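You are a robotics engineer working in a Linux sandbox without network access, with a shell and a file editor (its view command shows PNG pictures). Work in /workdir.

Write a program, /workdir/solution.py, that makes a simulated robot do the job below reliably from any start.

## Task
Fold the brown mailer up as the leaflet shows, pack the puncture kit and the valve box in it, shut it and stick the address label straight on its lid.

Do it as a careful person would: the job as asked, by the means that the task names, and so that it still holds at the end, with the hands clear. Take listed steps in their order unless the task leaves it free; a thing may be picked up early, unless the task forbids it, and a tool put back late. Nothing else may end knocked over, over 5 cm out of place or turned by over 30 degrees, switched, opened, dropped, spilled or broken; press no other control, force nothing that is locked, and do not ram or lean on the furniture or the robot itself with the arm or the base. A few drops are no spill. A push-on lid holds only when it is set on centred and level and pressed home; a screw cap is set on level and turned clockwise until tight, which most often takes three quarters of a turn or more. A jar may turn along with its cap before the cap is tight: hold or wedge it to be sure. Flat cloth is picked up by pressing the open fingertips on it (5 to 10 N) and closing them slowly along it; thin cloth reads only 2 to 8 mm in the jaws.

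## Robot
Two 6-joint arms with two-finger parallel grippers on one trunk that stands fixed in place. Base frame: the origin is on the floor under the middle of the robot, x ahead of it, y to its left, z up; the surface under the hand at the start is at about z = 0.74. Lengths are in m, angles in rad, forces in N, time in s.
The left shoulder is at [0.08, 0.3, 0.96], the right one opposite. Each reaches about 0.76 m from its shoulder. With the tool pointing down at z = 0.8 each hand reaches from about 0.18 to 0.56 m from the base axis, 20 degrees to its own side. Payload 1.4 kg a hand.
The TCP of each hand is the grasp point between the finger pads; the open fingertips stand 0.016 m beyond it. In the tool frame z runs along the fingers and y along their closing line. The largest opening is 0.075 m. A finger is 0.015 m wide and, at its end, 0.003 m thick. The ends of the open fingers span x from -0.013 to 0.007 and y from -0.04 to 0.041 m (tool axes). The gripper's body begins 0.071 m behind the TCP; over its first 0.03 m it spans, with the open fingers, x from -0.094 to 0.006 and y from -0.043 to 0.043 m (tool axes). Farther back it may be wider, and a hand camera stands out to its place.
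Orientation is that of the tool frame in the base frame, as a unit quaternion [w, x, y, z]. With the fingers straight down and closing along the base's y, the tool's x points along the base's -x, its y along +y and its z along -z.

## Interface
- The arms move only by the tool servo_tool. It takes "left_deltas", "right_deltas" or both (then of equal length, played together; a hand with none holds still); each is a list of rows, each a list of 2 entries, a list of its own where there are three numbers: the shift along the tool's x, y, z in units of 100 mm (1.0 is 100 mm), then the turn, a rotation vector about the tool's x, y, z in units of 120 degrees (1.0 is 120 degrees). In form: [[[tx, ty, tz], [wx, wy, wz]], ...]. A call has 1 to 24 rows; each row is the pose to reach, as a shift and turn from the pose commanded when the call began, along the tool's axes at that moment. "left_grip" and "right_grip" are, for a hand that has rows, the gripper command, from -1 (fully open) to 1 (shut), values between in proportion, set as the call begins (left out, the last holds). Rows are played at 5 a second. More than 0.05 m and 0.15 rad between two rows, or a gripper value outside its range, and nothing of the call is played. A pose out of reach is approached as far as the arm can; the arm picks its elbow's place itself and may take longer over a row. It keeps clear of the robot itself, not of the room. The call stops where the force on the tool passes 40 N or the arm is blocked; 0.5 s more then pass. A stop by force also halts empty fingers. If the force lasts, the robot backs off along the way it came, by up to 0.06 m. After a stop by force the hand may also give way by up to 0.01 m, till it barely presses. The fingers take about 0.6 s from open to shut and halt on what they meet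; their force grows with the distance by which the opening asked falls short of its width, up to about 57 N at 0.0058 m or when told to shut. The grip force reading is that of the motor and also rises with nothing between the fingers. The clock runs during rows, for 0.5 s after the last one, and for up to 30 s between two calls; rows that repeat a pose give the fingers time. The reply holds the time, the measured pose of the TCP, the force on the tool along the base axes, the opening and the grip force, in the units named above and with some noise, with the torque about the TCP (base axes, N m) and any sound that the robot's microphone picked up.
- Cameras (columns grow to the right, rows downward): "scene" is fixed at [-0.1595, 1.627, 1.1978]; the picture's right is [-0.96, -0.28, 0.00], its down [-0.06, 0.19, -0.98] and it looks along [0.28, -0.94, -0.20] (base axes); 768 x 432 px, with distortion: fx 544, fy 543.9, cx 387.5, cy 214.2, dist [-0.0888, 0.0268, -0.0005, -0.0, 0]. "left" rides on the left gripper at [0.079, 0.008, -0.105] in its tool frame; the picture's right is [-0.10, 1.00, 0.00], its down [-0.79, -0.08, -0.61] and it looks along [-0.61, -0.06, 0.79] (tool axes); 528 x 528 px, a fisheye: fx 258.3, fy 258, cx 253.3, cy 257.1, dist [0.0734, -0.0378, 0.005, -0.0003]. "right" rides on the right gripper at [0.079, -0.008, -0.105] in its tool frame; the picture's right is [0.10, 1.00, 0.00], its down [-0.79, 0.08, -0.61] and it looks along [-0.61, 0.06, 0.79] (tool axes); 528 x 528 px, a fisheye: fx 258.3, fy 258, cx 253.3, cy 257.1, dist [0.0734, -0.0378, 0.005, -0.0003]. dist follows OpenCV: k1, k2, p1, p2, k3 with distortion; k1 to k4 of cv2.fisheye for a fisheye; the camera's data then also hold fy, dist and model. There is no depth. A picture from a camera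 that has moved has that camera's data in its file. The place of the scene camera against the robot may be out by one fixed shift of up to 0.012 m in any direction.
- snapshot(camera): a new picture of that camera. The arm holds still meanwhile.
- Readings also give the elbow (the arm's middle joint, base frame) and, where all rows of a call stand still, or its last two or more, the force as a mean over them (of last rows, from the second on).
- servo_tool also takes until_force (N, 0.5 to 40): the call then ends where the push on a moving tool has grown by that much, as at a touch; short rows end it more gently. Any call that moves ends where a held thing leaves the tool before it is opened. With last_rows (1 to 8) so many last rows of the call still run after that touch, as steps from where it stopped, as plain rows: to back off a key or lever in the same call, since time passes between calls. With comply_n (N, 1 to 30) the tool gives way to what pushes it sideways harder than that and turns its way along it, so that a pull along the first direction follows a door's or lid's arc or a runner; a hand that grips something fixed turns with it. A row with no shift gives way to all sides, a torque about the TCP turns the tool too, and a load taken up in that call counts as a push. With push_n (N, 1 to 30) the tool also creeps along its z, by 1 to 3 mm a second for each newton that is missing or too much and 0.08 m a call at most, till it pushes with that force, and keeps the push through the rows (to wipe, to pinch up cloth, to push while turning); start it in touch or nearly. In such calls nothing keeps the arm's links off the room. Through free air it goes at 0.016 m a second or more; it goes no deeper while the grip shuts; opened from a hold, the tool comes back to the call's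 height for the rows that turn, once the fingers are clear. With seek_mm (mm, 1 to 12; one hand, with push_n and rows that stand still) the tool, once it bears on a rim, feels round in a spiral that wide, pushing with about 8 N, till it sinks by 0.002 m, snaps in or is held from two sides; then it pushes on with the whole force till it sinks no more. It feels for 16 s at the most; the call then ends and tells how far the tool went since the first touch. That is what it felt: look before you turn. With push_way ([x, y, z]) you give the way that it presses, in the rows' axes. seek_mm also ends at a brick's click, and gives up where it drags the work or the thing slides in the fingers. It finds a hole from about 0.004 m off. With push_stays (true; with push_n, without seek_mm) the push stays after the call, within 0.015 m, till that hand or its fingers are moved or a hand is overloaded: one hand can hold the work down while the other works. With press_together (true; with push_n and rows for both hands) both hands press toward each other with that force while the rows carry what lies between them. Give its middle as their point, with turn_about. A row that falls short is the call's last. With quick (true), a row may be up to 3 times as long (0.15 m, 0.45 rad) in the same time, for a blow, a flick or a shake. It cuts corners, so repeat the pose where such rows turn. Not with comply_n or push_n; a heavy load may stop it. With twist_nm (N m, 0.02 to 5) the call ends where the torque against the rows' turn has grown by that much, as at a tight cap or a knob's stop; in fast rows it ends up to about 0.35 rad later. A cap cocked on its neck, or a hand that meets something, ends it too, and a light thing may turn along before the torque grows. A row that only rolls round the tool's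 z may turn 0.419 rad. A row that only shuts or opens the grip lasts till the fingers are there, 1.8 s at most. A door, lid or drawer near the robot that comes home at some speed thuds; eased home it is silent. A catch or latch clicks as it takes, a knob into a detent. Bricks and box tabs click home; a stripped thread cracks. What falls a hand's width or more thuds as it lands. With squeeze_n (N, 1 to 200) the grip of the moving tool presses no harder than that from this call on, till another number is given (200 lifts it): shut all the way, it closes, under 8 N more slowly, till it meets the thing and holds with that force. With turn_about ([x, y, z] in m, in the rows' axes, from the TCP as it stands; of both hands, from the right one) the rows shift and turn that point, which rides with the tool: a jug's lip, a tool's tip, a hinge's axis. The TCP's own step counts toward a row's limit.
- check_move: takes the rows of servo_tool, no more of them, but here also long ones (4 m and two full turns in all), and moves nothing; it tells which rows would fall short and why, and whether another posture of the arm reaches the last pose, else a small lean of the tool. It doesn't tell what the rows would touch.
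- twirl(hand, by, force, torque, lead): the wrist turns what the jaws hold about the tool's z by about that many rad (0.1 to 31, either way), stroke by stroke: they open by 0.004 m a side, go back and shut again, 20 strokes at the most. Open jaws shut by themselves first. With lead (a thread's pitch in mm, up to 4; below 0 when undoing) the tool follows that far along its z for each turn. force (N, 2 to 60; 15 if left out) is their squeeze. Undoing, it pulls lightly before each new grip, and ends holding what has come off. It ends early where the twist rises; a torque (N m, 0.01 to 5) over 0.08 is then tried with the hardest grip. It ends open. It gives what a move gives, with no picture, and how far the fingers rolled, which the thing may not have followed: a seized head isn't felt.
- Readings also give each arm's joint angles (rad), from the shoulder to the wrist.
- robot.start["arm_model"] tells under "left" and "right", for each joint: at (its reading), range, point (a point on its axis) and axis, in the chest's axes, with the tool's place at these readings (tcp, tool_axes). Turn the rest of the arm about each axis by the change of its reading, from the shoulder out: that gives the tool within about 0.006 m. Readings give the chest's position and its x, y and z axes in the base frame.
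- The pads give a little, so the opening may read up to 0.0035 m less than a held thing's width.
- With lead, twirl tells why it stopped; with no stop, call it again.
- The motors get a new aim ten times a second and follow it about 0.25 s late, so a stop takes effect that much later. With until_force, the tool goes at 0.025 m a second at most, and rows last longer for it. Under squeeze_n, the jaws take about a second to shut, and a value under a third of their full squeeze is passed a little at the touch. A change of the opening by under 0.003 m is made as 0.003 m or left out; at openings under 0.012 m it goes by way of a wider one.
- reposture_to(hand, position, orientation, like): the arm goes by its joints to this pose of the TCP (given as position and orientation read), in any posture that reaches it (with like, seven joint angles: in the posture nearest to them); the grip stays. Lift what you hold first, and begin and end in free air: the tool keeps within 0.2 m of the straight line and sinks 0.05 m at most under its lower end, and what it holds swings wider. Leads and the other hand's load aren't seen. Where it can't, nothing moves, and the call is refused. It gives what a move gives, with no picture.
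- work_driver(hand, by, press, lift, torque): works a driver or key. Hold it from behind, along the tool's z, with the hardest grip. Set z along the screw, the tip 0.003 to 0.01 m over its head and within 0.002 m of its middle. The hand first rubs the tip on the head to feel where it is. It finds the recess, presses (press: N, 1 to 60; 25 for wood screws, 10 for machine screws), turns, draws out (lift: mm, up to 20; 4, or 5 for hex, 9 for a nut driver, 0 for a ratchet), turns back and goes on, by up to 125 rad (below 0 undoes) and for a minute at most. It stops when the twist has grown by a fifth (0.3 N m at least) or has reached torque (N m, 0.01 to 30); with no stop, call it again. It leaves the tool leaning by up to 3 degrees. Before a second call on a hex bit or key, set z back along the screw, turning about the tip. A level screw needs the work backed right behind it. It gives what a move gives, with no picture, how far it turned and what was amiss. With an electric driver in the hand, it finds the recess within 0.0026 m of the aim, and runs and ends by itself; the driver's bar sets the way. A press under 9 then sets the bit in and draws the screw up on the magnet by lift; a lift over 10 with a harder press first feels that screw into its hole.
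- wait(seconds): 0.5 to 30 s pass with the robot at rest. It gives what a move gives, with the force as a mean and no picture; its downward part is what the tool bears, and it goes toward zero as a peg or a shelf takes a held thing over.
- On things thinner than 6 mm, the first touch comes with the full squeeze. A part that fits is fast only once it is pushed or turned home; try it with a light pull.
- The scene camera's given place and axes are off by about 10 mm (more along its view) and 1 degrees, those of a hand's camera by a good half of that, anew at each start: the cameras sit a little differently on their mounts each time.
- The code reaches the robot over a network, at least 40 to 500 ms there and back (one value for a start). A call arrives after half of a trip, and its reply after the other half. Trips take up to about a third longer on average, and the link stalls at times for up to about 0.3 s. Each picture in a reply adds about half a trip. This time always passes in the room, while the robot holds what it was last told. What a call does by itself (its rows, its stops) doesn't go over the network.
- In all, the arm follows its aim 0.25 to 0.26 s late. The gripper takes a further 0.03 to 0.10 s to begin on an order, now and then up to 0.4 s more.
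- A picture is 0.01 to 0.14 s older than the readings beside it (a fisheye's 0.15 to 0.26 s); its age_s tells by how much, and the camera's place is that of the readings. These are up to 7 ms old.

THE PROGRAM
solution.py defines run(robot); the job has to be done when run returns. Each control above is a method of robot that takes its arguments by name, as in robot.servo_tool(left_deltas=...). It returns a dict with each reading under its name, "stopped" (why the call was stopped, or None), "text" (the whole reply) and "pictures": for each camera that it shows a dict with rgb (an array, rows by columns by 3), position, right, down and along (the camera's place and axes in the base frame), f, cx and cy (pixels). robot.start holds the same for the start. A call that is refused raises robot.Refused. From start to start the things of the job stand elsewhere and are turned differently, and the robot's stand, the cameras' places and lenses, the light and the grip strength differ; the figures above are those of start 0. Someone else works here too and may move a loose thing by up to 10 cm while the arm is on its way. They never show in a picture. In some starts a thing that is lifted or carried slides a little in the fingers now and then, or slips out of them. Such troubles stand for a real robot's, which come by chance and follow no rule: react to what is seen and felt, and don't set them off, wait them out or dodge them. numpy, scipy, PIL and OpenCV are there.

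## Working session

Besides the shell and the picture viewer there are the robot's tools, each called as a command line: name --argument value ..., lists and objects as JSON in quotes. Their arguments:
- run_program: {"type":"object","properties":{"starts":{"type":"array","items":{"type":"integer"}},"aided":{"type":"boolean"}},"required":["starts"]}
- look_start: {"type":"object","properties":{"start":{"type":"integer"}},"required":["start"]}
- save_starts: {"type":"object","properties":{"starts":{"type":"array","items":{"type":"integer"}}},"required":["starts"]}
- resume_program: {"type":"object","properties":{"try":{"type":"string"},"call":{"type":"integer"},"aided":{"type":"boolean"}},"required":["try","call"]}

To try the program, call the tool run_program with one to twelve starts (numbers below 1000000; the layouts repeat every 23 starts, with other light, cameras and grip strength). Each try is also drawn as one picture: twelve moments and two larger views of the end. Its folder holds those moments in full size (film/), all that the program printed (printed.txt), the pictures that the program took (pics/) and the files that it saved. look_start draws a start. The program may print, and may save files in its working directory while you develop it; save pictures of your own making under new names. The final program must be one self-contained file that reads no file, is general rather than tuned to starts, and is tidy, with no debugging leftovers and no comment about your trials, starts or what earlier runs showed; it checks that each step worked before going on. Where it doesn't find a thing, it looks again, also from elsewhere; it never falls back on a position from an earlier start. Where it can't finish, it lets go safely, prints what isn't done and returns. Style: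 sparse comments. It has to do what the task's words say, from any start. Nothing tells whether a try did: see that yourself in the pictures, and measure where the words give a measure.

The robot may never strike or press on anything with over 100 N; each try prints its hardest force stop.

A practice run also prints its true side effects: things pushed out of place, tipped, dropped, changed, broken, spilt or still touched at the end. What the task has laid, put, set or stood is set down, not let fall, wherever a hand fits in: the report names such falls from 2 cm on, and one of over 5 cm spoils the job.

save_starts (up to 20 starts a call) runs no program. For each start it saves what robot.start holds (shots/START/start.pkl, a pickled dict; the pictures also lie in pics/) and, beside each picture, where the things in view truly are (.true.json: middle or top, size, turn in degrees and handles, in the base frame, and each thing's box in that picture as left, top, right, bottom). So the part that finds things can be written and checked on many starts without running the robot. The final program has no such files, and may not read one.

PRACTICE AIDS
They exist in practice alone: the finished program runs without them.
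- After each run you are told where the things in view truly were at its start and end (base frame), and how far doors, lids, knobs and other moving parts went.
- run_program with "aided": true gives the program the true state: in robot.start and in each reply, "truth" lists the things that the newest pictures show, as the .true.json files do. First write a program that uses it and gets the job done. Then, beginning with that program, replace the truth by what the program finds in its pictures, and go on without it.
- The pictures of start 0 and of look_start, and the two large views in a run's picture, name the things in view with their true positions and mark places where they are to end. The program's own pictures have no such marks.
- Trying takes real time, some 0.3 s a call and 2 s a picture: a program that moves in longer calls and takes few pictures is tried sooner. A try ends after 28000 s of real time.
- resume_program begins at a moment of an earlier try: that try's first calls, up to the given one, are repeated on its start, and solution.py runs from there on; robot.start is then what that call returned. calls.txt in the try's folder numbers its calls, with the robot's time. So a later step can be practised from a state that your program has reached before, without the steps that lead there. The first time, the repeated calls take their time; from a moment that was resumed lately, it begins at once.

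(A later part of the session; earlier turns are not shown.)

```bash
cd /workdir/dev && sed -n 1,420p p5_steps.py
```

```text
# ---------------------------------------------------------------- the steps

class Side:
    """Poses for work at one side of the mailer: the jaws close along u, which runs outward; lengths in mm."""

    def __init__(self, out, flip, along, pitch):
        self.turn, self.flip, self.along, self.pitch = rz(rad(out)), flip, along, pitch

    def key(self, u, z, lean, gap=0, push=(0, 0), finger=1):
        """The end of the outer finger (or, with -1, the inner) at (u, z), the hand leaning outward."""
        R = self.turn @ tool(90 * self.flip, self.pitch, lean * self.flip)
        corner = R @ vec(6 * np.sign(self.pitch), -finger * self.flip * gap / 2, 0) * MM
        tip = self.turn @ vec(u, self.along, z) * MM - corner
        return Key(tip, R, gap * MM, wrench(self.turn @ vec(push[0], 0, push[1]), corner))


def sides(out, alongs, pitches=(-20, -10, 0, 10, 20, 30)):
    return [Side(out, *way) for way in product((1, -1), alongs, pitches)]


def slack(key):
    return key._replace(push=SLACK)


def with_parts(name):
    return [part for part in NAMES if MOVES_WITH[INDEX[part], INDEX[name]]]


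class Press(Hold):
    """A fingertip presses on the card."""

    def __init__(self, states, points, force, height=CARD):
        ways = [stylus((*point, height), R, -force * UP) for point in points for R in TILTS]
        keys = pick(stacked(ways), (slice(None), None))
        self.offer(ways, keys, states, 2 * from_card(hand_balls(*keys[:3]), states, skip=3)[:, 0] - MM, len(ways))

    def take(self, job, arm, seat):
        job.approach(arm, slack(seat)._replace(tip=seat.tip + 10 * MM * UP))
        job.follow(arm, [slack(seat), seat], 0.02)
        job.eyes.moved()

    def release(self, job, arm, seat):
        job.leave(arm, -0.03 * arm.aim[1][:, 2])


class Pinch(Hold):
    """A standing panel is pinched from above; if a wall is named, that is then stood upright."""

    def __init__(self, states, name, points, force=0, wall=None, squeeze=22):
        self.name, self.wall, self.force, self.squeeze = name, wall, force, squeeze
        self.after = {wall: 88} if wall else {}
        ways, state = list(product(points, (1, -1), (-55, -45, -30, -15, 0, 15, 30, 45, 55))), states[0]
        upright = self.stood(state, 90)
        keys = stacked([stacked([self.at(way, state, 40, 36), self.at(way, state, 0, 36), self.at(way, upright, press=force)]) for way in ways])
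        centres = hand_balls(*keys[:3])
        room = np.minimum(from_card(centres[:, :2], [state], [name], skip=3).min(1), from_card(centres[:, 2], states[1:] + [upright], [name], skip=3))
        self.offer(ways, keys, [state, state, upright], 2 * room - 1e-4 * np.abs([way[2] for way in ways]), len(ways))

    def stood(self, state, angle):
        return bent(state, **{self.wall: angle}) if self.wall else state

    def at(self, way, state, off=0, gap=CARD, press=0, lift=0):
        (x, y), flip, pitch = way
        shape, along = local_shape(state), rz(rad(pitch)) @ vec(0, -np.sign(y), 0)
        R = shape.R[INDEX[self.name]] @ np.array([np.cross(flip * UP, along), flip * UP, along]).T
        return Key(shape.at(self.name, x, y + off * np.sign(y)) + (lift * MM - TABLE) * UP, R, gap * MM, wrench(-press * UP))

    def grip(self, job, arm, way):
        job.approach(arm, self.at(way, job.state, 40, 36))
        job.follow(arm, [self.at(way, job.state, 0, 36)], 0.04)
        job.body.settle(arm)
        job.squeeze(arm, self.squeeze)
        job.eyes.moved(3 * MM, 3)

    def take(self, job, arm, way, upright=89):
        self.grip(job, arm, way)
        if self.wall:
            angles = np.linspace(job.eyes.angle(self.wall), upright, 3)
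            job.follow(arm, [self.at(way, self.stood(job.state, angle), press=3) for angle in angles], 0.03, 1)
            job.eyes.expect(3, **{self.wall: upright})
        else:
            job.follow(arm, [self.at(way, job.state, press=self.force)], 0.03, 1)

    def release(self, job, arm, way):
        job.follow(arm, [self.at(way, job.state)], 0.03, 1)
        job.unclasp(arm, 40)
        job.follow(arm, [self.at(way, job.state, 45, 40)], 0.05)
        job.eyes.expect(**{self.wall or self.name: None})
        job.eyes.moved(2 * MM, 1)

    def do(self, job, arm, way, seat):
        self.take(job, arm, way, 93)
        job.dwell(2)
        self.release(job, arm, way)


def handle(states, force=0):
    return Pinch(states, "front", [(x, -88) for x in (-45, -25, 0, 25, 45)], force, "front")


class Slide:
    """A fingertip of each hand bears on the flat card and takes it along a way."""
    POINTS = {"base": [(x, y) for x in (-62, 62) for y in (-42, 42)], "back": [(-45, 90), (45, 90)],
              "lid": [(x, y) for x in (-50, 50) for y in (150, 212)],
              "outer_l": [(-115, -35), (-115, 35)], "outer_r": [(115, -35), (115, 35)]}
    LEANS = np.array([tool(*a) for a in product(range(-90, 91, 30), (-15, 0, 20, 35), (-25, 0, 25))])

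    def __init__(self, room, state, poses):
        self.poses = poses
        flat = [name for name in self.POINTS if (np.abs(state[3:-1][MOVES_WITH[INDEX[name]][1:]]) < rad(10)).all()]
        points = vec(*[(*point, CARD) for name in flat for point in self.POINTS[name]])
        if state[2 + INDEX["lid"]] > rad(60):
            points = vec(*product((-68, 68), (-46, 46), [TOP]))
        some, found = poses[np.linspace(0, len(poses) - 1, 5).astype(int)], []
        for arm in room.body.arms:
            keys = self.keys(arm, points[:, None, None], self.LEANS[:, None], some)
            ease, centres = ease_at(room, arm, keys, some)
            ease = np.minimum(ease, 2 * room.on_table(centres[..., 0, :])).min(-1)
            ease = np.minimum(ease, 0.03) - 0.03 * (1 + self.LEANS[:, 2, 2])
            k = np.repeat(np.arange(len(points)), 12), np.argsort(-ease, 1)[:, :12].ravel()
            card = 2 * from_card(hand_balls(keys.tip[k], keys.R[k], 0.0), [state], skip=3).min(-1) + 4 * MM
            found.append((points[k[0]], self.LEANS[k[1]], np.minimum(ease[k], card), centres[k]))
        left, right = found
        lever = norm(left[0][:, None] - right[0]) * MM
        score = np.minimum(np.minimum.outer(left[2], right[2]), (lever - 0.13) / 2)
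        for j in np.argsort(-score.max(0)):
            score[:, j] = np.min([score[:, j]] + [apart(left[3][:, k], right[3][j, k]) for k in range(len(some))], 0)
        best = np.unravel_index(room.swayed(score).argmax(), score.shape)
        self.score, self.seats = score[best], [(hand[0][k], hand[1][k]) for hand, k in zip(found, best)]

    @staticmethod
    def keys(arm, point, lean, poses):
        """The hand keeps its bearing to the arm while the card turns under it."""
        reach = placed(Key(point * MM, DOWN, 0, 0), poses)[0] - foot(arm.side)
        return stylus(point, rz(np.arctan2(reach[..., 1], reach[..., 0]) - poses[..., 2]) @ lean, -9 * UP)

    def do(self, job):
        arms = job.body.arms
        # The hand that reaches farther across goes first.
        order = sorted(zip(arms, self.seats), key=lambda pair: pair[0].side * placed(self.keys(pair[0], *pair[1], job.state[:3]), job.state)[0][1])
        job.park(order[1][0])
        for arm, seat in order:
            key = self.keys(arm, *seat, job.state[:3])
            job.approach(arm, slack(key)._replace(tip=key.tip + 10 * MM * UP))
        poses = self.poses + np.linspace(1, 0, len(self.poses))[:, None] * wrap(job.state[:3] - self.poses[0])
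        tracks = {arm: placed(self.keys(arm, *seat, poses), poses) for arm, seat in zip(arms, self.seats)}

        def both(rows, lift, press, drag, speed):
            job.body.play({arm: [(tips[k] + lift * UP, R[k], wrench(drag * unit(np.gradient(tips, axis=0))[k] - press * UP)) for k in rows]
                           for arm, (tips, R) in tracks.items()}, speed)

        both([0], 0, 0, 0, 0.02)
        both([0], 0, 9, 0, 0.02)
        job.eyes.moved(8 * MM, 4, poses[-1])
        both(range(len(poses)), 0, 9, 4, 0.06)
        both([-1], 0, 0, 0, 0.03)
        both([-1], 0.02, 0, 0, 0.04)


class Carry:
    """The mailer is dragged along a way by its front wall."""

    def __init__(self, room, state, poses):
        self.poses, self.hold, self.score = poses, handle([state]), -np.inf
        some = poses[np.linspace(0, len(poses) - 1, 7).astype(int)]
        for arm in room.body.arms:
            ease = np.min([self.hold.ease(room, arm, self.hold.keys, pose)[0].min(1) for pose in some], 0)
            ease = np.minimum(np.minimum(ease, self.hold.merit), 0.03) - 1e-4 * np.abs([way[0][0] for way in self.hold.ways])
            if ease.max() > self.score:
                self.score, self.arm, self.way = ease.max(), arm, self.hold.ways[ease.argmax()]

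    def do(self, job):
        job.park(job.room.other(self.arm))
        self.hold.grip(job, self.arm, self.way)
        poses = self.poses + np.linspace(1, 0, len(self.poses))[:, None] * wrap(job.state[:3] - self.poses[0])
        key = self.hold.at(self.way, job.state, lift=5)
        job.eyes.moved(4 * MM, 3, poses[-1])
        job.body.play({self.arm: list(zip(*placed(key, poses)))}, 0.06)
        self.hold.release(job, self.arm, self.way)


class Prise(Step):
    """One fingertip stands on the card while the other, squeezing a flat panel's edge, swings it up till the crease sets."""
    name, hinge, length = "front", 61.5, 55
    spots = [(0.4, 0.04, -55), (0.4, 0.02, -130), (0.38, 0.15, -45), (0.37, 0.14, -145), (0.48, 0.05, 5), (0.48, 0.05, 35),
             (0.48, 0.04, 150), (0.48, 0.04, 178)]

    def __init__(self, state, angle):
        self.angle, self.after = angle, {"front": spring_back(angle)}
        self.rest = max(0, deg(state[2 + INDEX["front"]]))
        ways = sides(-90, (-60, -35, 35, 60), (-10, 0, 10, 20))
        keys = stacked([stacked(self.path(way)[3::2] + self.path(way)[-1:]) for way in ways])
        room = 8 * MM + 2 * from_card(hand_balls(*keys[:3]), [state], with_parts("front"), skip=6).min(-1)
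        self.offer(ways, keys, [state] * 5, np.minimum(room, ENOUGH) - 1e-4 * np.abs([way.pitch for way in ways]))

    def path(self, way):
        foot = vec(self.hinge + self.length * np.cos(rad(self.rest)) - 70, CARD)
        key = partial(way.key, lean=2.4, gap=75, finger=-1)
        drop = self.length * np.sin(rad(self.rest))
        keys = [key(foot[0], 13 + drop), key(*foot), key(*foot)._replace(push=wrench(-10 * UP)), key(*foot, push=(0, -28))]
        keys[-1].push[1] *= 0.75
        for angle in np.linspace(self.rest, self.angle, 7):
            span = vec(self.hinge, 0) + self.length * polar(angle) - foot
            lean = np.arcsin(drop / norm(span)) - np.arctan2(span[1], span[0])
            keys.append(way.key(*foot, deg(lean), np.sqrt(span @ span - drop ** 2), (-6, -28), -1))
        return keys

    def do(self, job, arm, way, seat):
        keys = self.path(way)
        job.approach(arm, keys[0])
        job.follow(arm, keys[1:4], 0.02)
        job.follow(arm, keys[3:4], 0.02, 1, squeeze_n=16, rest=6)
        for part in (keys[4:7], keys[7:9], keys[9:]):
            job.follow(arm, part, 0.01, 1)
        job.follow(arm, [keys[-1]._replace(push=keys[-1].push / 3)], 0.02, -1, squeeze_n=200)
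        job.leave(arm)


def finger_skin():
    """Points on a finger, from the end of its gripping face; y runs toward its back."""
    up = np.arange(0, 57, 2.0)
    back, thick = np.interp(up, (0, 22, 36, 56), (5, 16, 27, 56)), np.interp(up, (0, 16, 32, 56), (3, 5.5, 10, 20))
    return np.vstack([np.c_[x, y, -up] for x, share in ((6 + 0 * up, 1), (3 - back / 2, 1), (-back, 0.6)) for y in (0 * up, share * thick)]) * MM


SKIN = finger_skin()


def spring_back(angle):
    return 0.6 * (angle - 12)


def easiest_paths(ease, turning):
    """For each tilt at the middle key: the cost of the easiest run of tilts through all keys, and that run."""
    cost, middle = np.exp(-np.maximum(ease, -0.05) / 0.006), ease.shape[1] // 2
    total, runs = cost[:, middle].copy(), [np.arange(len(ease))]
    for columns in (range(middle), range(ease.shape[1] - 1, middle, -1)):
        so_far, came = 0, []
        for k in columns:
            options = so_far + cost[:, k] + turning
            came.append(options.argmin(1))
            so_far = options.min(1)
        total += so_far
        runs.reverse()
        for step in came[::-1]:
            runs.append(step[runs[-1]])
    return total, np.transpose(runs)


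class Fold(Step):
    """A fingertip pushes a panel round its crease from behind. A route lists (angle, x, y, force), with places on the flat blank."""

    def __init__(self, state, name, touched, routes, seats, press, gap=0.0, dwell=6):
        self.name, self.touched, self.gap, self.dwell, self.angle = name, touched, gap, dwell, routes[0][-1][0]
        self.angles = np.linspace(deg(state[2 + INDEX[name]]), self.angle, 8)
        self.states = [self.bent(state, angle) for angle in self.angles]
        usable = np.abs(TILTS[:, 2, 1]) > (0.3 if gap else -1)
        turns, self.tilts = TURNS[usable][:, usable], TILTS[usable]
        self.turning = np.where(turns < rad(37), 0.08 * turns, 1e6)
        self.routes = [self.follow(np.transpose([np.interp(self.angles, *np.transpose(route)[[0, k]]) for k in (1, 2, 3)]))
                       for route in routes]
        self.hold, self.after = self.holder(seats, press), {name: max(spring_back(self.angles[-1]) + 5, self.angles[0])}

    def holder(self, seats, press):
        return Press(self.states, seats, press)

    def bent(self, state, angle):
        return bent(state, **{self.name: angle})

    def leading(self, state, lead):
        return 1 + lead

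    def touch(self, shape, point, normal):
        """Where the pushing finger's end is when it bears on the card at or beside the point, and by how much it leads the rest."""
        R = self.tilts
        lower = -np.sign(R[:, 2, 1] + 1e-9)[:, None] * R[..., 1]
        skin = SKIN[:, :1] * R[:, None, :, 0] + SKIN[:, 1:2] * lower[:, None] + SKIN[:, 2:] * R[:, None, :, 2]
        if not self.gap:
            skin = np.concatenate([skin, skin - 2 * SKIN[:, 1:2] * lower[:, None]], 1)
        upper = np.resize(SKIN[:, 2], skin.shape[1]) < -0.02
        end, lead, some = np.tile(point, (len(R), 1)), np.zeros(len(R)), np.arange(len(R))
        for share in (0.8, 0.8, 0.8, 1):
            depth = np.full(skin[some].shape[:2], -0.03)
            for k in map(INDEX.get, self.touched):
                local = (end[some, None] + skin[some] - shape.t[k]) @ shape.R[k]
                depth = np.maximum(depth, np.where(beyond_outline(k, local[..., :2]) < 0, local[..., 2] + CARD / 2 * MM, -1))
            sunk = np.maximum(depth.max(1), -6 * MM)
            end[some] -= sunk[:, None] * normal
            lead[some] = depth[:, ~upper].max(1) - depth[:, upper].max(1)
            lack = np.maximum(TABLE - end[some, 2] - skin[some, :, 2].min(1), 0)
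            end[some] += (share * lack / R[some, 2, 2])[:, None] * R[some, :, 2]
            some = some[lack > 0]
        return end, lower, lead

    def follow(self, marks):
        """For each tilt of the hand: keys that just touch the card, how well they do, and the way in."""
        R, keys, merit, gap = self.tilts, [], [], np.full(len(self.tilts), self.gap)
        for state, (x, y, force) in zip(self.states, marks):
            shape = local_shape(state)
            k = min(map(INDEX.get, self.touched), key=lambda k: beyond_outline(k, vec(x, y) * MM))
            point, normal = shape.at(NAMES[k], x, y), shape.R[k][:, 2]
            end, lower, lead = self.touch(shape, point, normal)
            tip = end - self.gap / 2 * lower - TABLE * UP
            slant = np.minimum(R[..., 2] @ normal, 0)
            push = force * (1 + slant ** 2)[:, None] * unit(normal - slant[:, None] * R[..., 2])
            keys.append(Key(tip, R, gap, np.stack([push, np.cross(self.gap / 2 * lower, push)], 1)))
            centres = hand_balls(tip, R, gap)
            body = card_distance(shape, centres[:, FINGERS:] + TABLE * UP) - RADII[FINGERS:centres.shape[1]]
            overlap = -beyond_outline(k, ((end - shape.t[k]) @ shape.R[k])[:, :2])
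            merit.append(np.min([8 * MM + 2 * from_card(centres, [state], self.touched, skip=3), 4 * MM + 2 * body.min(1),
                                 0.1 * (slant + 0.95), 8 * MM + 3 * overlap,
                                 0.05 + (end - point) @ normal, self.leading(state, lead)], 0))
            if len(keys) == 1:
                away = tip - 0.012 * (R[..., 2] + normal)
                away[:, 2] = np.maximum(away[:, 2], np.minimum(tip[:, 2] + 8 * MM, 0.025))
        return Key(*(np.swapaxes(a, 0, 1) for a in stacked(keys))), np.transpose(merit), away

    def candidates(self, room, arm, pose):
        found, columns = [], np.arange(len(self.states))
        for keys, merit, away in self.routes:
            ease, centres = self.ease(room, arm, keys, pose)
            ease = np.minimum(ease, merit)
            cost, runs = easiest_paths(np.minimum(ease, 0.03), self.turning)
            for run in runs[np.argsort(cost)[:8]]:
                least = ease[run, columns].min()
                found.append((min(least, ENOUGH) + 0.2 * least - 5e-4 * self.turning[run[1:], run[:-1]].sum() / 0.08,
                              arm, (pick(keys, (run, columns)), away[run[0]]), centres[run, columns]))
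        return found

    def do(self, job, arm, way, seat):
        keys = [pick(way[0], k) for k in range(len(self.states))]
        outside = slack(keys[0])._replace(tip=way[1])
        low = self.gap and keys[0].tip[2] < 0.02
        job.approach(arm, outside)
        if low:
            job.follow(arm, [outside._replace(tip=np.r_[outside.tip[:2], keys[0].tip[2]], push=wrench(-UP))], 0.02)
        job.follow(arm, [keys[0]._replace(push=keys[0].push / 2 - wrench(2 * UP * low))], 0.02)
        job.bear(arm, keys[1:] + keys[-1:])
        job.dwell(self.dwell)
        job.eyes.expect(12, **self.after)
        job.follow(arm, [slack(key) for key, angle in zip(keys, self.angles) if angle > spring_back(self.angles[-1]) - 20][::-1], 0.08)
        job.leave(arm, -0.04 * arm.aim[1][:, 2])


class Front(Fold):
    spots = Prise.spots

    def __init__(self, state, angle):
        routes = [[(0, x, -108, 4), (60, x, -106, 4.5), (angle, x, -103, 5)] for x in (-35, 35)]
        super().__init__(state, "front", with_parts("front"), routes, list(product((-45, -20, 0, 20, 45), (10, 35))), 24, 0.03, 4)


class Tilt(Fold):
    """With the back wall held down, the base is swung up: that opens the way to get behind the wall."""
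    spots = Prise.spots

    def __init__(self, state, angle):
        routes = [[(0, x, -108, 1.5), (30, x, -106, 1.5), (angle, x, -100, 1.5)] for x in (-35, 35)]
        super().__init__(state, "back", with_parts("front"), routes, list(product((-50, -25, 0, 25, 50), (88, 98))), 20, 0.03, 4)
        self.after["rock"] = self.after["back"]

    def bent(self, state, angle):
        return bent(state, back=angle, rock=angle)


class Flatten(Step):
    """A mailer that has come to rest on its back wall is tipped back onto its base."""
    name, after, need = "rock", {"rock": 0}, 0.008

    def __init__(self, state):
        states = [bent(state, rock=share * deg(state[-1])) for share in (1, 1, 0.5, 0)]
        ways = list(product(product((-50, 0, 50), (0, 25)), TILTS[TILTS[:, 2, 2] < -0.8]))
        shapes = list(map(local_shape, states))
        keys = stacked([stacked([stylus((shape.at("base", *point, off) - TABLE * UP) / MM, R) for shape, off in zip(shapes, (18, 2, 2, 3))])
                        for point, R in ways])
        centres = hand_balls(*keys[:3])
        room = np.min([from_card(centres[:, k], [s], skip=3) for k, s in enumerate(states)], 0)
        self.offer([pick(keys, k) for k in range(len(ways))], keys, states, 2 * room, 200)

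    def do(self, job, arm, way, seat):
        job.approach(arm, pick(way, 0))
        job.follow(arm, [pick(way, k) for k in (1, 2, 3)], 0.03)
        job.leave(arm)


class Back(Fold):
    need, spots = 0.009, Prise.spots

    def __init__(self, state, angle):
        routes = [[(30, s * 90, 168, 1.5), (60, s * 80, 160, 1.5), (95, s * 45, 158, 1.7), (125, s * 15, 140, 2.5), (145, s * 5, 107, 6), (angle, s * 5, 105, 8)]
                  for s in (-1, 1)]
        super().__init__(state, "back", ["back", "lid", "wing_l", "wing_r"], routes, list(product((-125, -112, 112, 125), (-30, -12))), 17, dwell=25)


class Ear(Fold):
    """An ear is pushed low down and with the very fingertip, or its wall would bend instead."""
    need = 0.014

    def __init__(self, state, name, angle):
        self.wall = NAMES[PARENT[INDEX[name]]]
        x, y = 123 * (1 if name.endswith("_r") else -1), 75 * (1 if self.wall == "back" else -1)
        route = [(0, x, y, 1), (80, x, 1.05 * y, 1.3), (angle, x, y, 1.5)]
        super().__init__(state, name, [name], [route], list(product((-45, -20, 0, 20, 45), (-30, 0, 25))), 12, dwell=3)
        self.after[self.wall] = deg(self.states[-1][2 + INDEX[self.wall]])

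    def bent(self, state, angle):
        return bent(state, **{self.name: angle, self.wall: deg(state[2 + INDEX[self.wall]]) - 6 * np.sin(rad(min(angle, 90)))})

    def leading(self, state, lead):
        return np.maximum(0.012 + 2 * lead, 0.009 + 0.2 * lead) + 0.04 * np.sin(state[2 + INDEX[self.name]]) ** 4


class Wing(Fold):
    """A lid wing is pushed round while the other hand pinches the tuck flap."""
    spots = [(0.36, 0.03, -92)]

    def __init__(self, state, name, angle):
        s = 1 if name.endswith("_r") else -1
```

```bash
cd /workdir/dev && sed -n 420,760p p5_steps.py
```

```text
        s = 1 if name.endswith("_r") else -1
        super().__init__(state, name, [name], [[(0, s * 106, y, 2.5), (angle, s * 108, y, 3)] for y in (190, 205)], [(s * 25, 250), (s * 45, 250)], 6, dwell=8)

    def holder(self, seats, press):
        return Pinch(self.states[:1], "tuck", seats, press, squeeze=30)


class Roll(Step):
    """The side is swung up by its end; with the jaws astride it, the inner wall is turned down and pinched home."""
    # Outer, top and inner crease angles; the hand's lean; the jaws' gap; the force.
    RISE = ((5, 6, 5, 42, 0, 1), (14, 16, 10, 42, 0, 2), (30, 23, 11, 42, 10, 2), (50, 21, 9, 42, 30, 2), (70, 18, 7, 42, 50, 2),
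            (90, 18, 7, 42, 66, 3), (92, 36, 13, 38, 68, 4))
    OVER = ((91, 61, 13, 24, 66, 4), (90, 80, 23, 14, 58, 4), (90, 91, 42, 7, 47, 4), (90, 92, 58, 2, 35, 4), (90, 92, 70, 0, 26, 3))
    spots = [(0.42, 0.04, -90), (0.42, 0.16, -90), (0.38, 0.275, -68), (0.47, 0.18, -60)]

    def __init__(self, state, end):
        self.name, parts = "inner" + end, [name + end for name in ("outer", "top", "inner")]
        self.rest = [deg(state[2 + INDEX[part]]) for part in parts]
        self.flat, marks = self.rest[0] < 9, np.array(self.RISE + self.OVER)
        slopes = marks[:, :3].sum(1)
        self.marks = np.maximum(marks, (*self.rest, 0, 0, 0))[slopes > min(sum(self.rest) + 5, 230)]
        self.first = (*self.rest, *(np.interp(sum(self.rest), slopes, marks[:, k]) for k in (3, 4)), 0)
        ways, some = sides(0 if end == "_r" else 180, (-15, -5, 5), range(-30, 41, 10)), self.marks[::-2]
        keys = stacked([stacked(self.under(way)[1:2] + [self.at(way, *mark) for mark in some]) for way in ways])
        room = 8 * MM + 2 * from_card(hand_balls(*keys[:3]), [state], parts + ["front_ear" + end, "back_ear" + end], skip=6).min(-1)
        states = [bent(state, front=90, **dict(zip(parts, mark))) for mark in (self.rest, *some)]
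        self.offer(ways, keys, states, np.minimum(room, ENOUGH) - 1e-4 * np.abs([way.pitch for way in ways]))
        self.hold, self.after = handle([state] + states, 12), dict.fromkeys(parts, 88)

    def under(self, way):
        if self.flat:
            return [way.key(216, 14, 38), way.key(210, 3, 38), way.key(187, 3, 38)]
        return [self.at(way, *self.first, off=off) for off in (14, 8, 0)]

    def at(self, way, outer, top, inner, lean, gap, force, off=0):
        """The inner finger behind the side's end: the edge bears on the finger till the fingertip bears on the card."""
        slopes = np.cumsum((outer, top, inner))
        edge = vec(83.2, CARD / 2) + polar(slopes) @ (55.1, 6.8, 53.5) + CARD / 2 * polar(slopes[-1] - 90)
        slope = max(slopes[-1], 99 - lean)
        point = edge - np.interp(slope, (140, 230), (13, 10)) * polar(slope) + (off + np.interp(slope, (100, 230), (2.5, 0))) * polar(slope - 90)
        return way.key(*point, lean, gap, force * polar(slope + 90), -1)

    def do(self, job, arm, way, seat):
        holder = job.room.other(arm)
        job.approach(arm, self.under(way)[0])
        job.follow(arm, self.under(way)[1:2], 0.02)
        job.follow(holder, [self.hold.at(seat, job.state, lift=34 * self.flat)], 0.04, 1)
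        job.follow(arm, self.under(way)[2:], 0.02)
        job.follow(holder, [self.hold.at(seat, job.state, press=press) for press in (0, 12)], 0.03, 1)
        for mark in self.marks:
            job.follow(arm, [self.at(way, *mark)], 0.05)
        job.follow(arm, [way.key(75, 11, 0, 28, finger=0)], 0.02)
        for force, u in ((18, 77), (30, 79)):
            job.squeeze(arm, force)
            job.follow(arm, [way.key(u, 14, 0, 10, finger=0)], 0.02, 1, rest=3)
        job.unclasp(arm, 28)
        job.leave(arm, 60 * MM * UP)


class Seat(Step):
    """The fingertips, set across a rolled wall's top, press its tabs home."""

    def __init__(self, state, end):
        self.name, self.x = "top" + end, 79 if end == "_r" else -79
        self.after = {name + end: 90 for name in ("outer", "top", "inner")}
        ways = [tool(heading, pitch, lean) for heading, pitch, lean in product((0, 180), (-8, 0, 8), range(-40, 41, 10))]
        keys = stacked([stacked([self.at(R, 72), self.at(R, 58, 22)]) for R in ways])
        self.offer(ways, keys, [state] * 2, np.minimum(2 * from_card(hand_balls(*keys[:3]), [state], skip=3).min(1), ENOUGH)
                   - 0.01 * (1 + keys.R[:, 0, 2, 2]))

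    def at(self, R, z, force=0):
        return Key(vec(self.x, -8, z) * MM, R, 0.0, wrench(-force * UP))

    def do(self, job, arm, way, seat):
        job.approach(arm, self.at(way, 70))
        job.follow(arm, [self.at(way, 58, force) for force in (0, 20)], 0.02, rest=3)
        job.leave(arm)


class Move(Step):
    """A small box is taken by its long sides and set down at one of the spots (centre, axes, cost), given in the mailer's frame."""
    need, LIFT = 0.008, 19

    def __init__(self, state, name, block, spots, height, pitches):
        self.name, self.block, self.height = name, block, height
        self.lying = self.spot(state, *block.pose)
        ways = list(product(spots, (0, 180), pitches, (0, -12)))
        keys = stacked([stacked([self.at_start(way, 50), self.at_start(way), self.at_end(way, height), self.at_end(way, wider=8)]) for way in ways])
        room = 6 * MM + 2 * from_card(hand_balls(*keys[:3]), [state], skip=3).min(1)
        self.offer(ways, keys, [state] * 4, np.minimum(room, 0.03) - [way[0][2] - 1e-4 * way[3] for way in ways], len(ways))

    @staticmethod
    def spot(state, x, y, yaw, cost=0):
        return rz(-state[2]) @ vec(x - state[0], y - state[1], 8 * MM), rz(yaw - state[2]), cost

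    def key(self, way, centre, R, gap, push=0):
        pitch, along = way[2:]
        return Key(centre + R @ vec(along, 0, 6 * np.sin(rad(abs(pitch))) - 6) * MM, R @ tool(0, pitch), gap, wrench(-push * UP))

    def at_start(self, way, lift=0):
        return self.key(way, self.lying[0] + lift * MM * UP, self.lying[1] @ rz(rad(way[1])), WIDE)

    def at_end(self, way, lift=0, wider=0, push=0):
        centre, R, _ = way[0]
        return self.key(way, centre + lift * MM * (UP - R[:, 0] / 5), R, 2 * self.block.half[1] + wider * MM, push)

    def best(self, room, pose, least=-1):
        return super().best(room.without(self.name), pose, least)

    def sight(self, job, view):
        """Find the box in a view from close by; it is to be where it is believed."""
        block, believed = find_box([view], self.name, job.room.table), job.room.blocks[self.name]
        if block is None:
            raise Missing(self.name)
        block.yaw = believed.yaw + wrap(2 * (block.yaw - believed.yaw)) / 2
        job.room.blocks[self.name] = block
        log("  sight", self.name, (block.pose - believed.pose) * (1e3, 1e3, deg(1)))  # DEV
        if travel(block.pose, believed.pose) > 0.03:
            raise Moved(self.name)
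        self.block, self.lying = block, self.spot(job.state, *block.pose)

    def in_hand(self, job, arm, way, gripped):
        """The way, corrected for where along the jaws the box now sits; gripped is the view when they shut on it."""
        view, block = job.eyes.view(arm, cargo=True), copy(self.block)
        view.p, view.R = gripped.p, gripped.R
        share = block.trace(view, box_colour(view, self.name), 0.05, (20, 12, 8, 5, 3), 2 * MM)
        slid = (block.centre - self.block.centre) @ rz(self.block.yaw + rad(way[1]))[:, 0] / MM
        log("  in hand", share, slid)  # DEV
        if abs(arm.gap - 2 * block.half[1]) > 8 * MM:
            raise Missing(self.name)
        return way[:3] + (way[3] - slid * (share > 0.5),)

    def do(self, job, arm, way, seat):
        self.sight(job, job.approach(arm, self.at_start(way, 50)))
        job.follow(arm, [self.at_start(way, 30)], 0.04)
        job.body.settle(arm)
        job.follow(arm, [self.at_start(way)], 0.04)
        job.body.settle(arm)
        job.squeeze(arm, 9)
        if abs(arm.gap - 2 * self.block.half[1]) > 6 * MM:
            raise Missing(self.name)
        gripped = job.eyes.view(arm)
        arm.cargo = (job.room.blocks.pop(self.name).frame() - arm.aim[0]) @ arm.aim[1]
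        job.follow(arm, [self.at_start(way, self.LIFT)], 0.04, 1)
        job.room.go(arm, *placed(self.at_end(way, self.height), job.state))
        job.body.settle(arm)
        way = self.in_hand(job, arm, way, gripped)
        job.look(arm)
        job.follow(arm, [self.at_end(way, self.height - 5)], 0.03, 1)
        job.body.settle(arm, within=1.5 * MM)
        job.follow(arm, [self.at_end(way, 10), self.at_end(way, push=2)], 0.04, 1)
        job.unclasp(arm, arm.gap / MM + 9)
        centre, R = placed(Key(*way[0][:2], 0, 0), job.state)
        job.room.blocks[self.name] = Block(*centre[:2], np.arctan2(R[1, 0], R[0, 0]), 2 * self.block.half)
        job.follow(arm, [self.at_end(way, max(self.height, 50), 9)], 0.05)
        job.unclasp(arm, 75)
        self.sight(job, job.eyes.view(arm))


class Pack(Move):
    """A box goes into one half of the mailer, the hand leaning off the side wall and the lid."""
    spots = [(0.42, 0.08, -90)]

    def __init__(self, state, name, block, x):
        super().__init__(state, name, block, [(vec(x, 4, 15) * MM, rz(np.pi / 2) @ rx(rad(-10 * np.sign(x))), 0)], 80, (20, 25, 30, 35))


class Crease(Pinch):
    """The tuck flap is pinched and swung forward, bearing down on the lid to keep the mailer in place."""
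    spots = Wing.spots

    def __init__(self, state, angle):
        self.name, self.wall, self.squeeze, self.after = "tuck", None, 30, {"lid": 0, "tuck": spring_back(angle) + 6}
        self.marks = [(deg(state[2 + INDEX["lid"]]) * (1 - t) - 8 * t, deg(state[2 + INDEX["tuck"]]) * (1 - t) + angle * t) for t in np.linspace(0, 1, 6)]
        ways = list(product([(x, 256) for x in (-20, 0, 20)], (1, -1), range(-40, 41, 10)))
        states = [state] + [bent(state, lid=lid, tuck=tuck) for lid, tuck in self.marks[1::2]]
        keys = stacked([stacked([self.at(way, state, 40, 36)] + [self.at(way, s, press=4) for s in states[1:]]) for way in ways])
        centres = hand_balls(*keys[:3])
        room = np.min([from_card(centres[:, k], [s], ["tuck"], skip=3) for k, s in enumerate(states)], 0)
        self.offer(ways, keys, states, 2 * room - 1e-4 * np.abs([way[2] for way in ways]))

    def do(self, job, arm, way, seat):
        self.grip(job, arm, way)
        states = [bent(job.state, lid=lid, tuck=tuck) for lid, tuck in self.marks]
        for state in states:
            job.follow(arm, [self.at(way, state, press=4)], 0.05, 1)
        job.dwell(3)
        job.eyes.expect(6, **self.after)
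        job.follow(arm, [self.at(way, state, press=4) for state in (states[-2], job.state)], 0.05, 1)
        self.release(job, arm, way)


class Prop(Hold):
    """A fingertip stands behind the back wall."""

    def __init__(self, states, x):
        ways = [Key(vec(x, 63 + np.abs(R[1, :2]) @ (6, 3), z) * MM, R, 0.0, SLACK) for z in (25, 40) for R in TILTS]
        keys = pick(stacked(ways), (slice(None), None))
        self.offer(ways, keys, states, 8 * MM + 2 * from_card(hand_balls(*keys[:3]), states, skip=3)[:, 0], len(ways))

    def take(self, job, arm, seat):
        job.approach(arm, seat._replace(tip=seat.tip + vec(0, 10 * MM, 0)))
        job.follow(arm, [seat._replace(push=wrench((0, -0.5, 0)))], 0.015)
        job.eyes.moved()

    def release(self, job, arm, seat):
        job.follow(arm, [seat._replace(tip=seat.tip + vec(0, 12 * MM, 0))], 0.04)


class Shut(Step):
    """With the jaws astride the lid's end, one fingertip turns the tuck flap in; then the other presses the lid home."""
    # Lid and tuck flap angles; the hand's lean; the force, outward and up.
    MARKS = ((12, 72, 0, 0.5, -1.5), (24, 85, 0, -1, -2.7), (32, 100, 0, -2, -3.3), (40, 114, 0, -2.8, -3), (50, 118, 7, -3.2, -3),
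             (60, 117, 16, -3.5, -3), (68, 115, 23, -3.5, -3), (75, 112, 25, -3, -3))
    name, GAP, after = "lid", 48, {"lid": 85, "tuck": 92}
    need, spots = 0.012, [(0.35, 0.03, -95), (0.38, 0.18, -140), (0.38, -0.15, -40)]

    def __init__(self, state, side):
        ways, self.start = sides(-90, (40 * side,), range(-30, 41, 10)), deg(state[2 + np.array([INDEX["lid"], INDEX["tuck"]])])
        marks = [(*self.start, 0), self.MARKS[3], self.MARKS[-1]]
        states = [bent(state, lid=mark[0], tuck=mark[1]) for mark in marks]
        keys = stacked([stacked([self.at(way, *mark) for mark in marks]) for way in ways])
        self.offer(ways, keys, states, ENOUGH - 1e-4 * np.abs([way.pitch for way in ways]))
        self.hold = Prop(states, 55 * side)

    def at(self, way, lid, tuck, lean, *push, off=0):
        slope = 90 - lid - tuck
        point = vec(-61.5, 56.5) + 119.7 * polar(90 - lid) + 34 * polar(slope) + (CARD / 2 + off) * polar(slope + 90)
        return way.key(*point, lean, self.GAP, push or (0, 0))

    def on_lid(self, way, lid, lean, gap, force, along=72):
        return way.key(*vec(-61.5, 56.5) + along * polar(90 - lid) + CARD / 2 * polar(180 - lid), lean, gap, (0, -force), -1)

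    def do(self, job, arm, way, seat):
        job.approach(arm, self.at(way, *self.start, 0, off=14))
        job.follow(arm, [self.at(way, *self.start, 0)], 0.02)
        for lid, tuck, *rest in self.MARKS:
            job.follow(arm, [self.at(way, max(lid, self.start[0]), max(tuck, self.start[1]), *rest)], 0.04)
        job.follow(arm, [self.on_lid(way, 76, 0, self.GAP, 4)], 0.03)
        peek()  # DEV
        job.unclasp(arm, 72)
        job.follow(arm, [self.on_lid(way, 80, 0, 72, 4), self.on_lid(way, 91, 0, 72, 8)], 0.03)
        job.dwell(5)
        job.leave(arm, 60 * MM * UP)


class Dab(Step):
    """Both fingertips press on the shut lid, at one place after another."""

    def __init__(self, state, name, points, force, gap):
        self.name, self.points, self.force, self.gap = name, points, force, gap
        ways = [tool(heading, pitch) for heading, pitch in product((90, -90), (-15, 0, 15, 30))]
        keys = stacked([stacked([self.at(R, points[0], 25), self.at(R, points[-1], 0, force)]) for R in ways])
        self.offer(ways, keys, [state] * 2, ENOUGH - 0.01 * (1 + keys.R[:, 0, 2, 2]))

    def at(self, R, point, lift, force=0):
        return stylus((*point, TOP + lift), R, -force * UP)._replace(gap=self.gap * MM)

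    def do(self, job, arm, way, seat):
        job.approach(arm, self.at(way, self.points[0], 25))
        for point in self.points:
            job.follow(arm, [self.at(way, point, lift, force) for lift, force in ((9, 0), (0, 0), (0, self.force))], 0.03, rest=3)
            job.follow(arm, [self.at(way, point, lift) for lift in (0, 9)], 0.04)
        job.leave(arm)


class Label(Step):
    """The label's free end is lifted on one finger and pinched; it is peeled off and laid down from its far end."""
    name, ACROSS, FAR, FREE = "label", 18, -58.5, 96

    def __init__(self, state, label):
        self.label, self.state = label, state
        self.hold = Press([state], [(self.ACROSS + x, y) for x in (-20, 0) for y in (5, 20)], 10, TOP)

    def at_feeder(self, way, u, z, gap=0):
        key, turn = way[0].key(u, z, way[1], gap), rz(self.label.yaw - self.state[2])
        origin = rz(-self.state[2]) @ (self.label.centre - vec(*self.state[:2], TABLE)) - 0.075 * UP
        return key._replace(tip=origin + turn @ key.tip, R=turn @ key.R)

    def at_lid(self, way, slope, lift=0, back=0, gap=0):
        """The hand with the label's far end on the lid and its chord at this slope."""
        bend = rad(90 - way[2] - slope)
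        u, z = vec(self.FAR + back, TOP + lift) + self.FREE * (1 - 0.09 * bend ** 2) * polar(slope)
        key = way[0].key(u, z, way[2], gap)
        return key._replace(tip=key.tip + vec(self.ACROSS * MM, 0, 0))

    def best(self, room, pose, least=-1):
        self.state = np.r_[pose[:3], self.state[3:]]
        ways = list(product(sides(-90, (0,), (-30, -20, -10, 0, 10, 20, 30)), (22, 30), (35, 45)))
        keys = stacked([stacked([self.at_feeder(way, 55, 63, 36), self.at_feeder(way, 0, 190), self.at_lid(way, 55), self.at_lid(way, 8)]) for way in ways])
        self.offer(ways, keys, [self.state] * 4, ENOUGH + 1e-4 * np.array([lean + laying - 75 - abs(side.pitch) for side, lean, laying in ways]))
        return super().best(room.without("feeder"), pose, least)

    def sight(self, job, arm):
        view = job.eyes.view(arm)
        share = self.label.trace(view, view.glow, 0.2, height_sd=4 * MM)
        log("  label", share, self.label.centre * 1e3, deg(self.label.yaw))  # DEV
        if share < 0.5:
            raise Missing("label")
        self.state = job.state

    def peel(self, job, arm, way):
        self.state = job.state
        job.room.go(arm, *placed(self.at_feeder(way, 68, 110, 36), self.state), 36 * MM)
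        self.sight(job, arm)
        job.follow(arm, [self.at_feeder(way, 66, 85, 36)], 0.03)
        job.body.settle(arm)
        self.sight(job, arm)
        job.follow(arm, [self.at_feeder(way, 63, 66, 36), self.at_feeder(way, 55, 63, 36)], 0.02)
        job.body.settle(arm, within=MM)
        job.follow(arm, [self.at_feeder(way, 50, 70, 36), self.at_feeder(way, 44, 84, 36)], 0.02)
        job.squeeze(arm, 10)
        job.follow(arm, [self.at_feeder(way, u, z) for u, z in ((28, 105), (15, 135), (0, 165), (0, 190))], 0.04, 1)
        arm.cargo = vec(*product((-0.038, 0, 0.038), [0], (0.02, 0.06, 0.1))) @ ry(rad(way[0].pitch))
        peek(); job.eyes.view(arm); log(TRUTH["address label"])  # DEV

    def lay(self, job, arm, way):
        slope = 90 - way[2] + 8
        job.room.go(arm, *placed(self.at_lid(way, slope, 40), job.state), speed=0.08)
        job.body.settle(arm)
        job.look(arm)
        job.follow(arm, [self.at_lid(way, slope, 8)], 0.03, 1)
        job.body.settle(arm, within=MM)
        job.follow(arm, [self.at_lid(way, angle) for angle in (slope, 45, 35, 25, 15, 8)], 0.03, 1)
        peek(); job.eyes.view(arm); log(TRUTH["address label"])  # DEV

    def perform(self, job, arm, way, seat):
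        holder = job.room.other(arm)
        job.park(holder)
        self.peel(job, arm, way)
        self.lay(job, arm, way)
        self.hold.take(job, holder, seat)
        job.unclasp(arm, 16)
        job.follow(arm, [self.at_lid(way, 8, 0, back, 16) for back in (0, 50)], 0.02)
        job.park(arm)
        self.hold.release(job, holder, seat)
```

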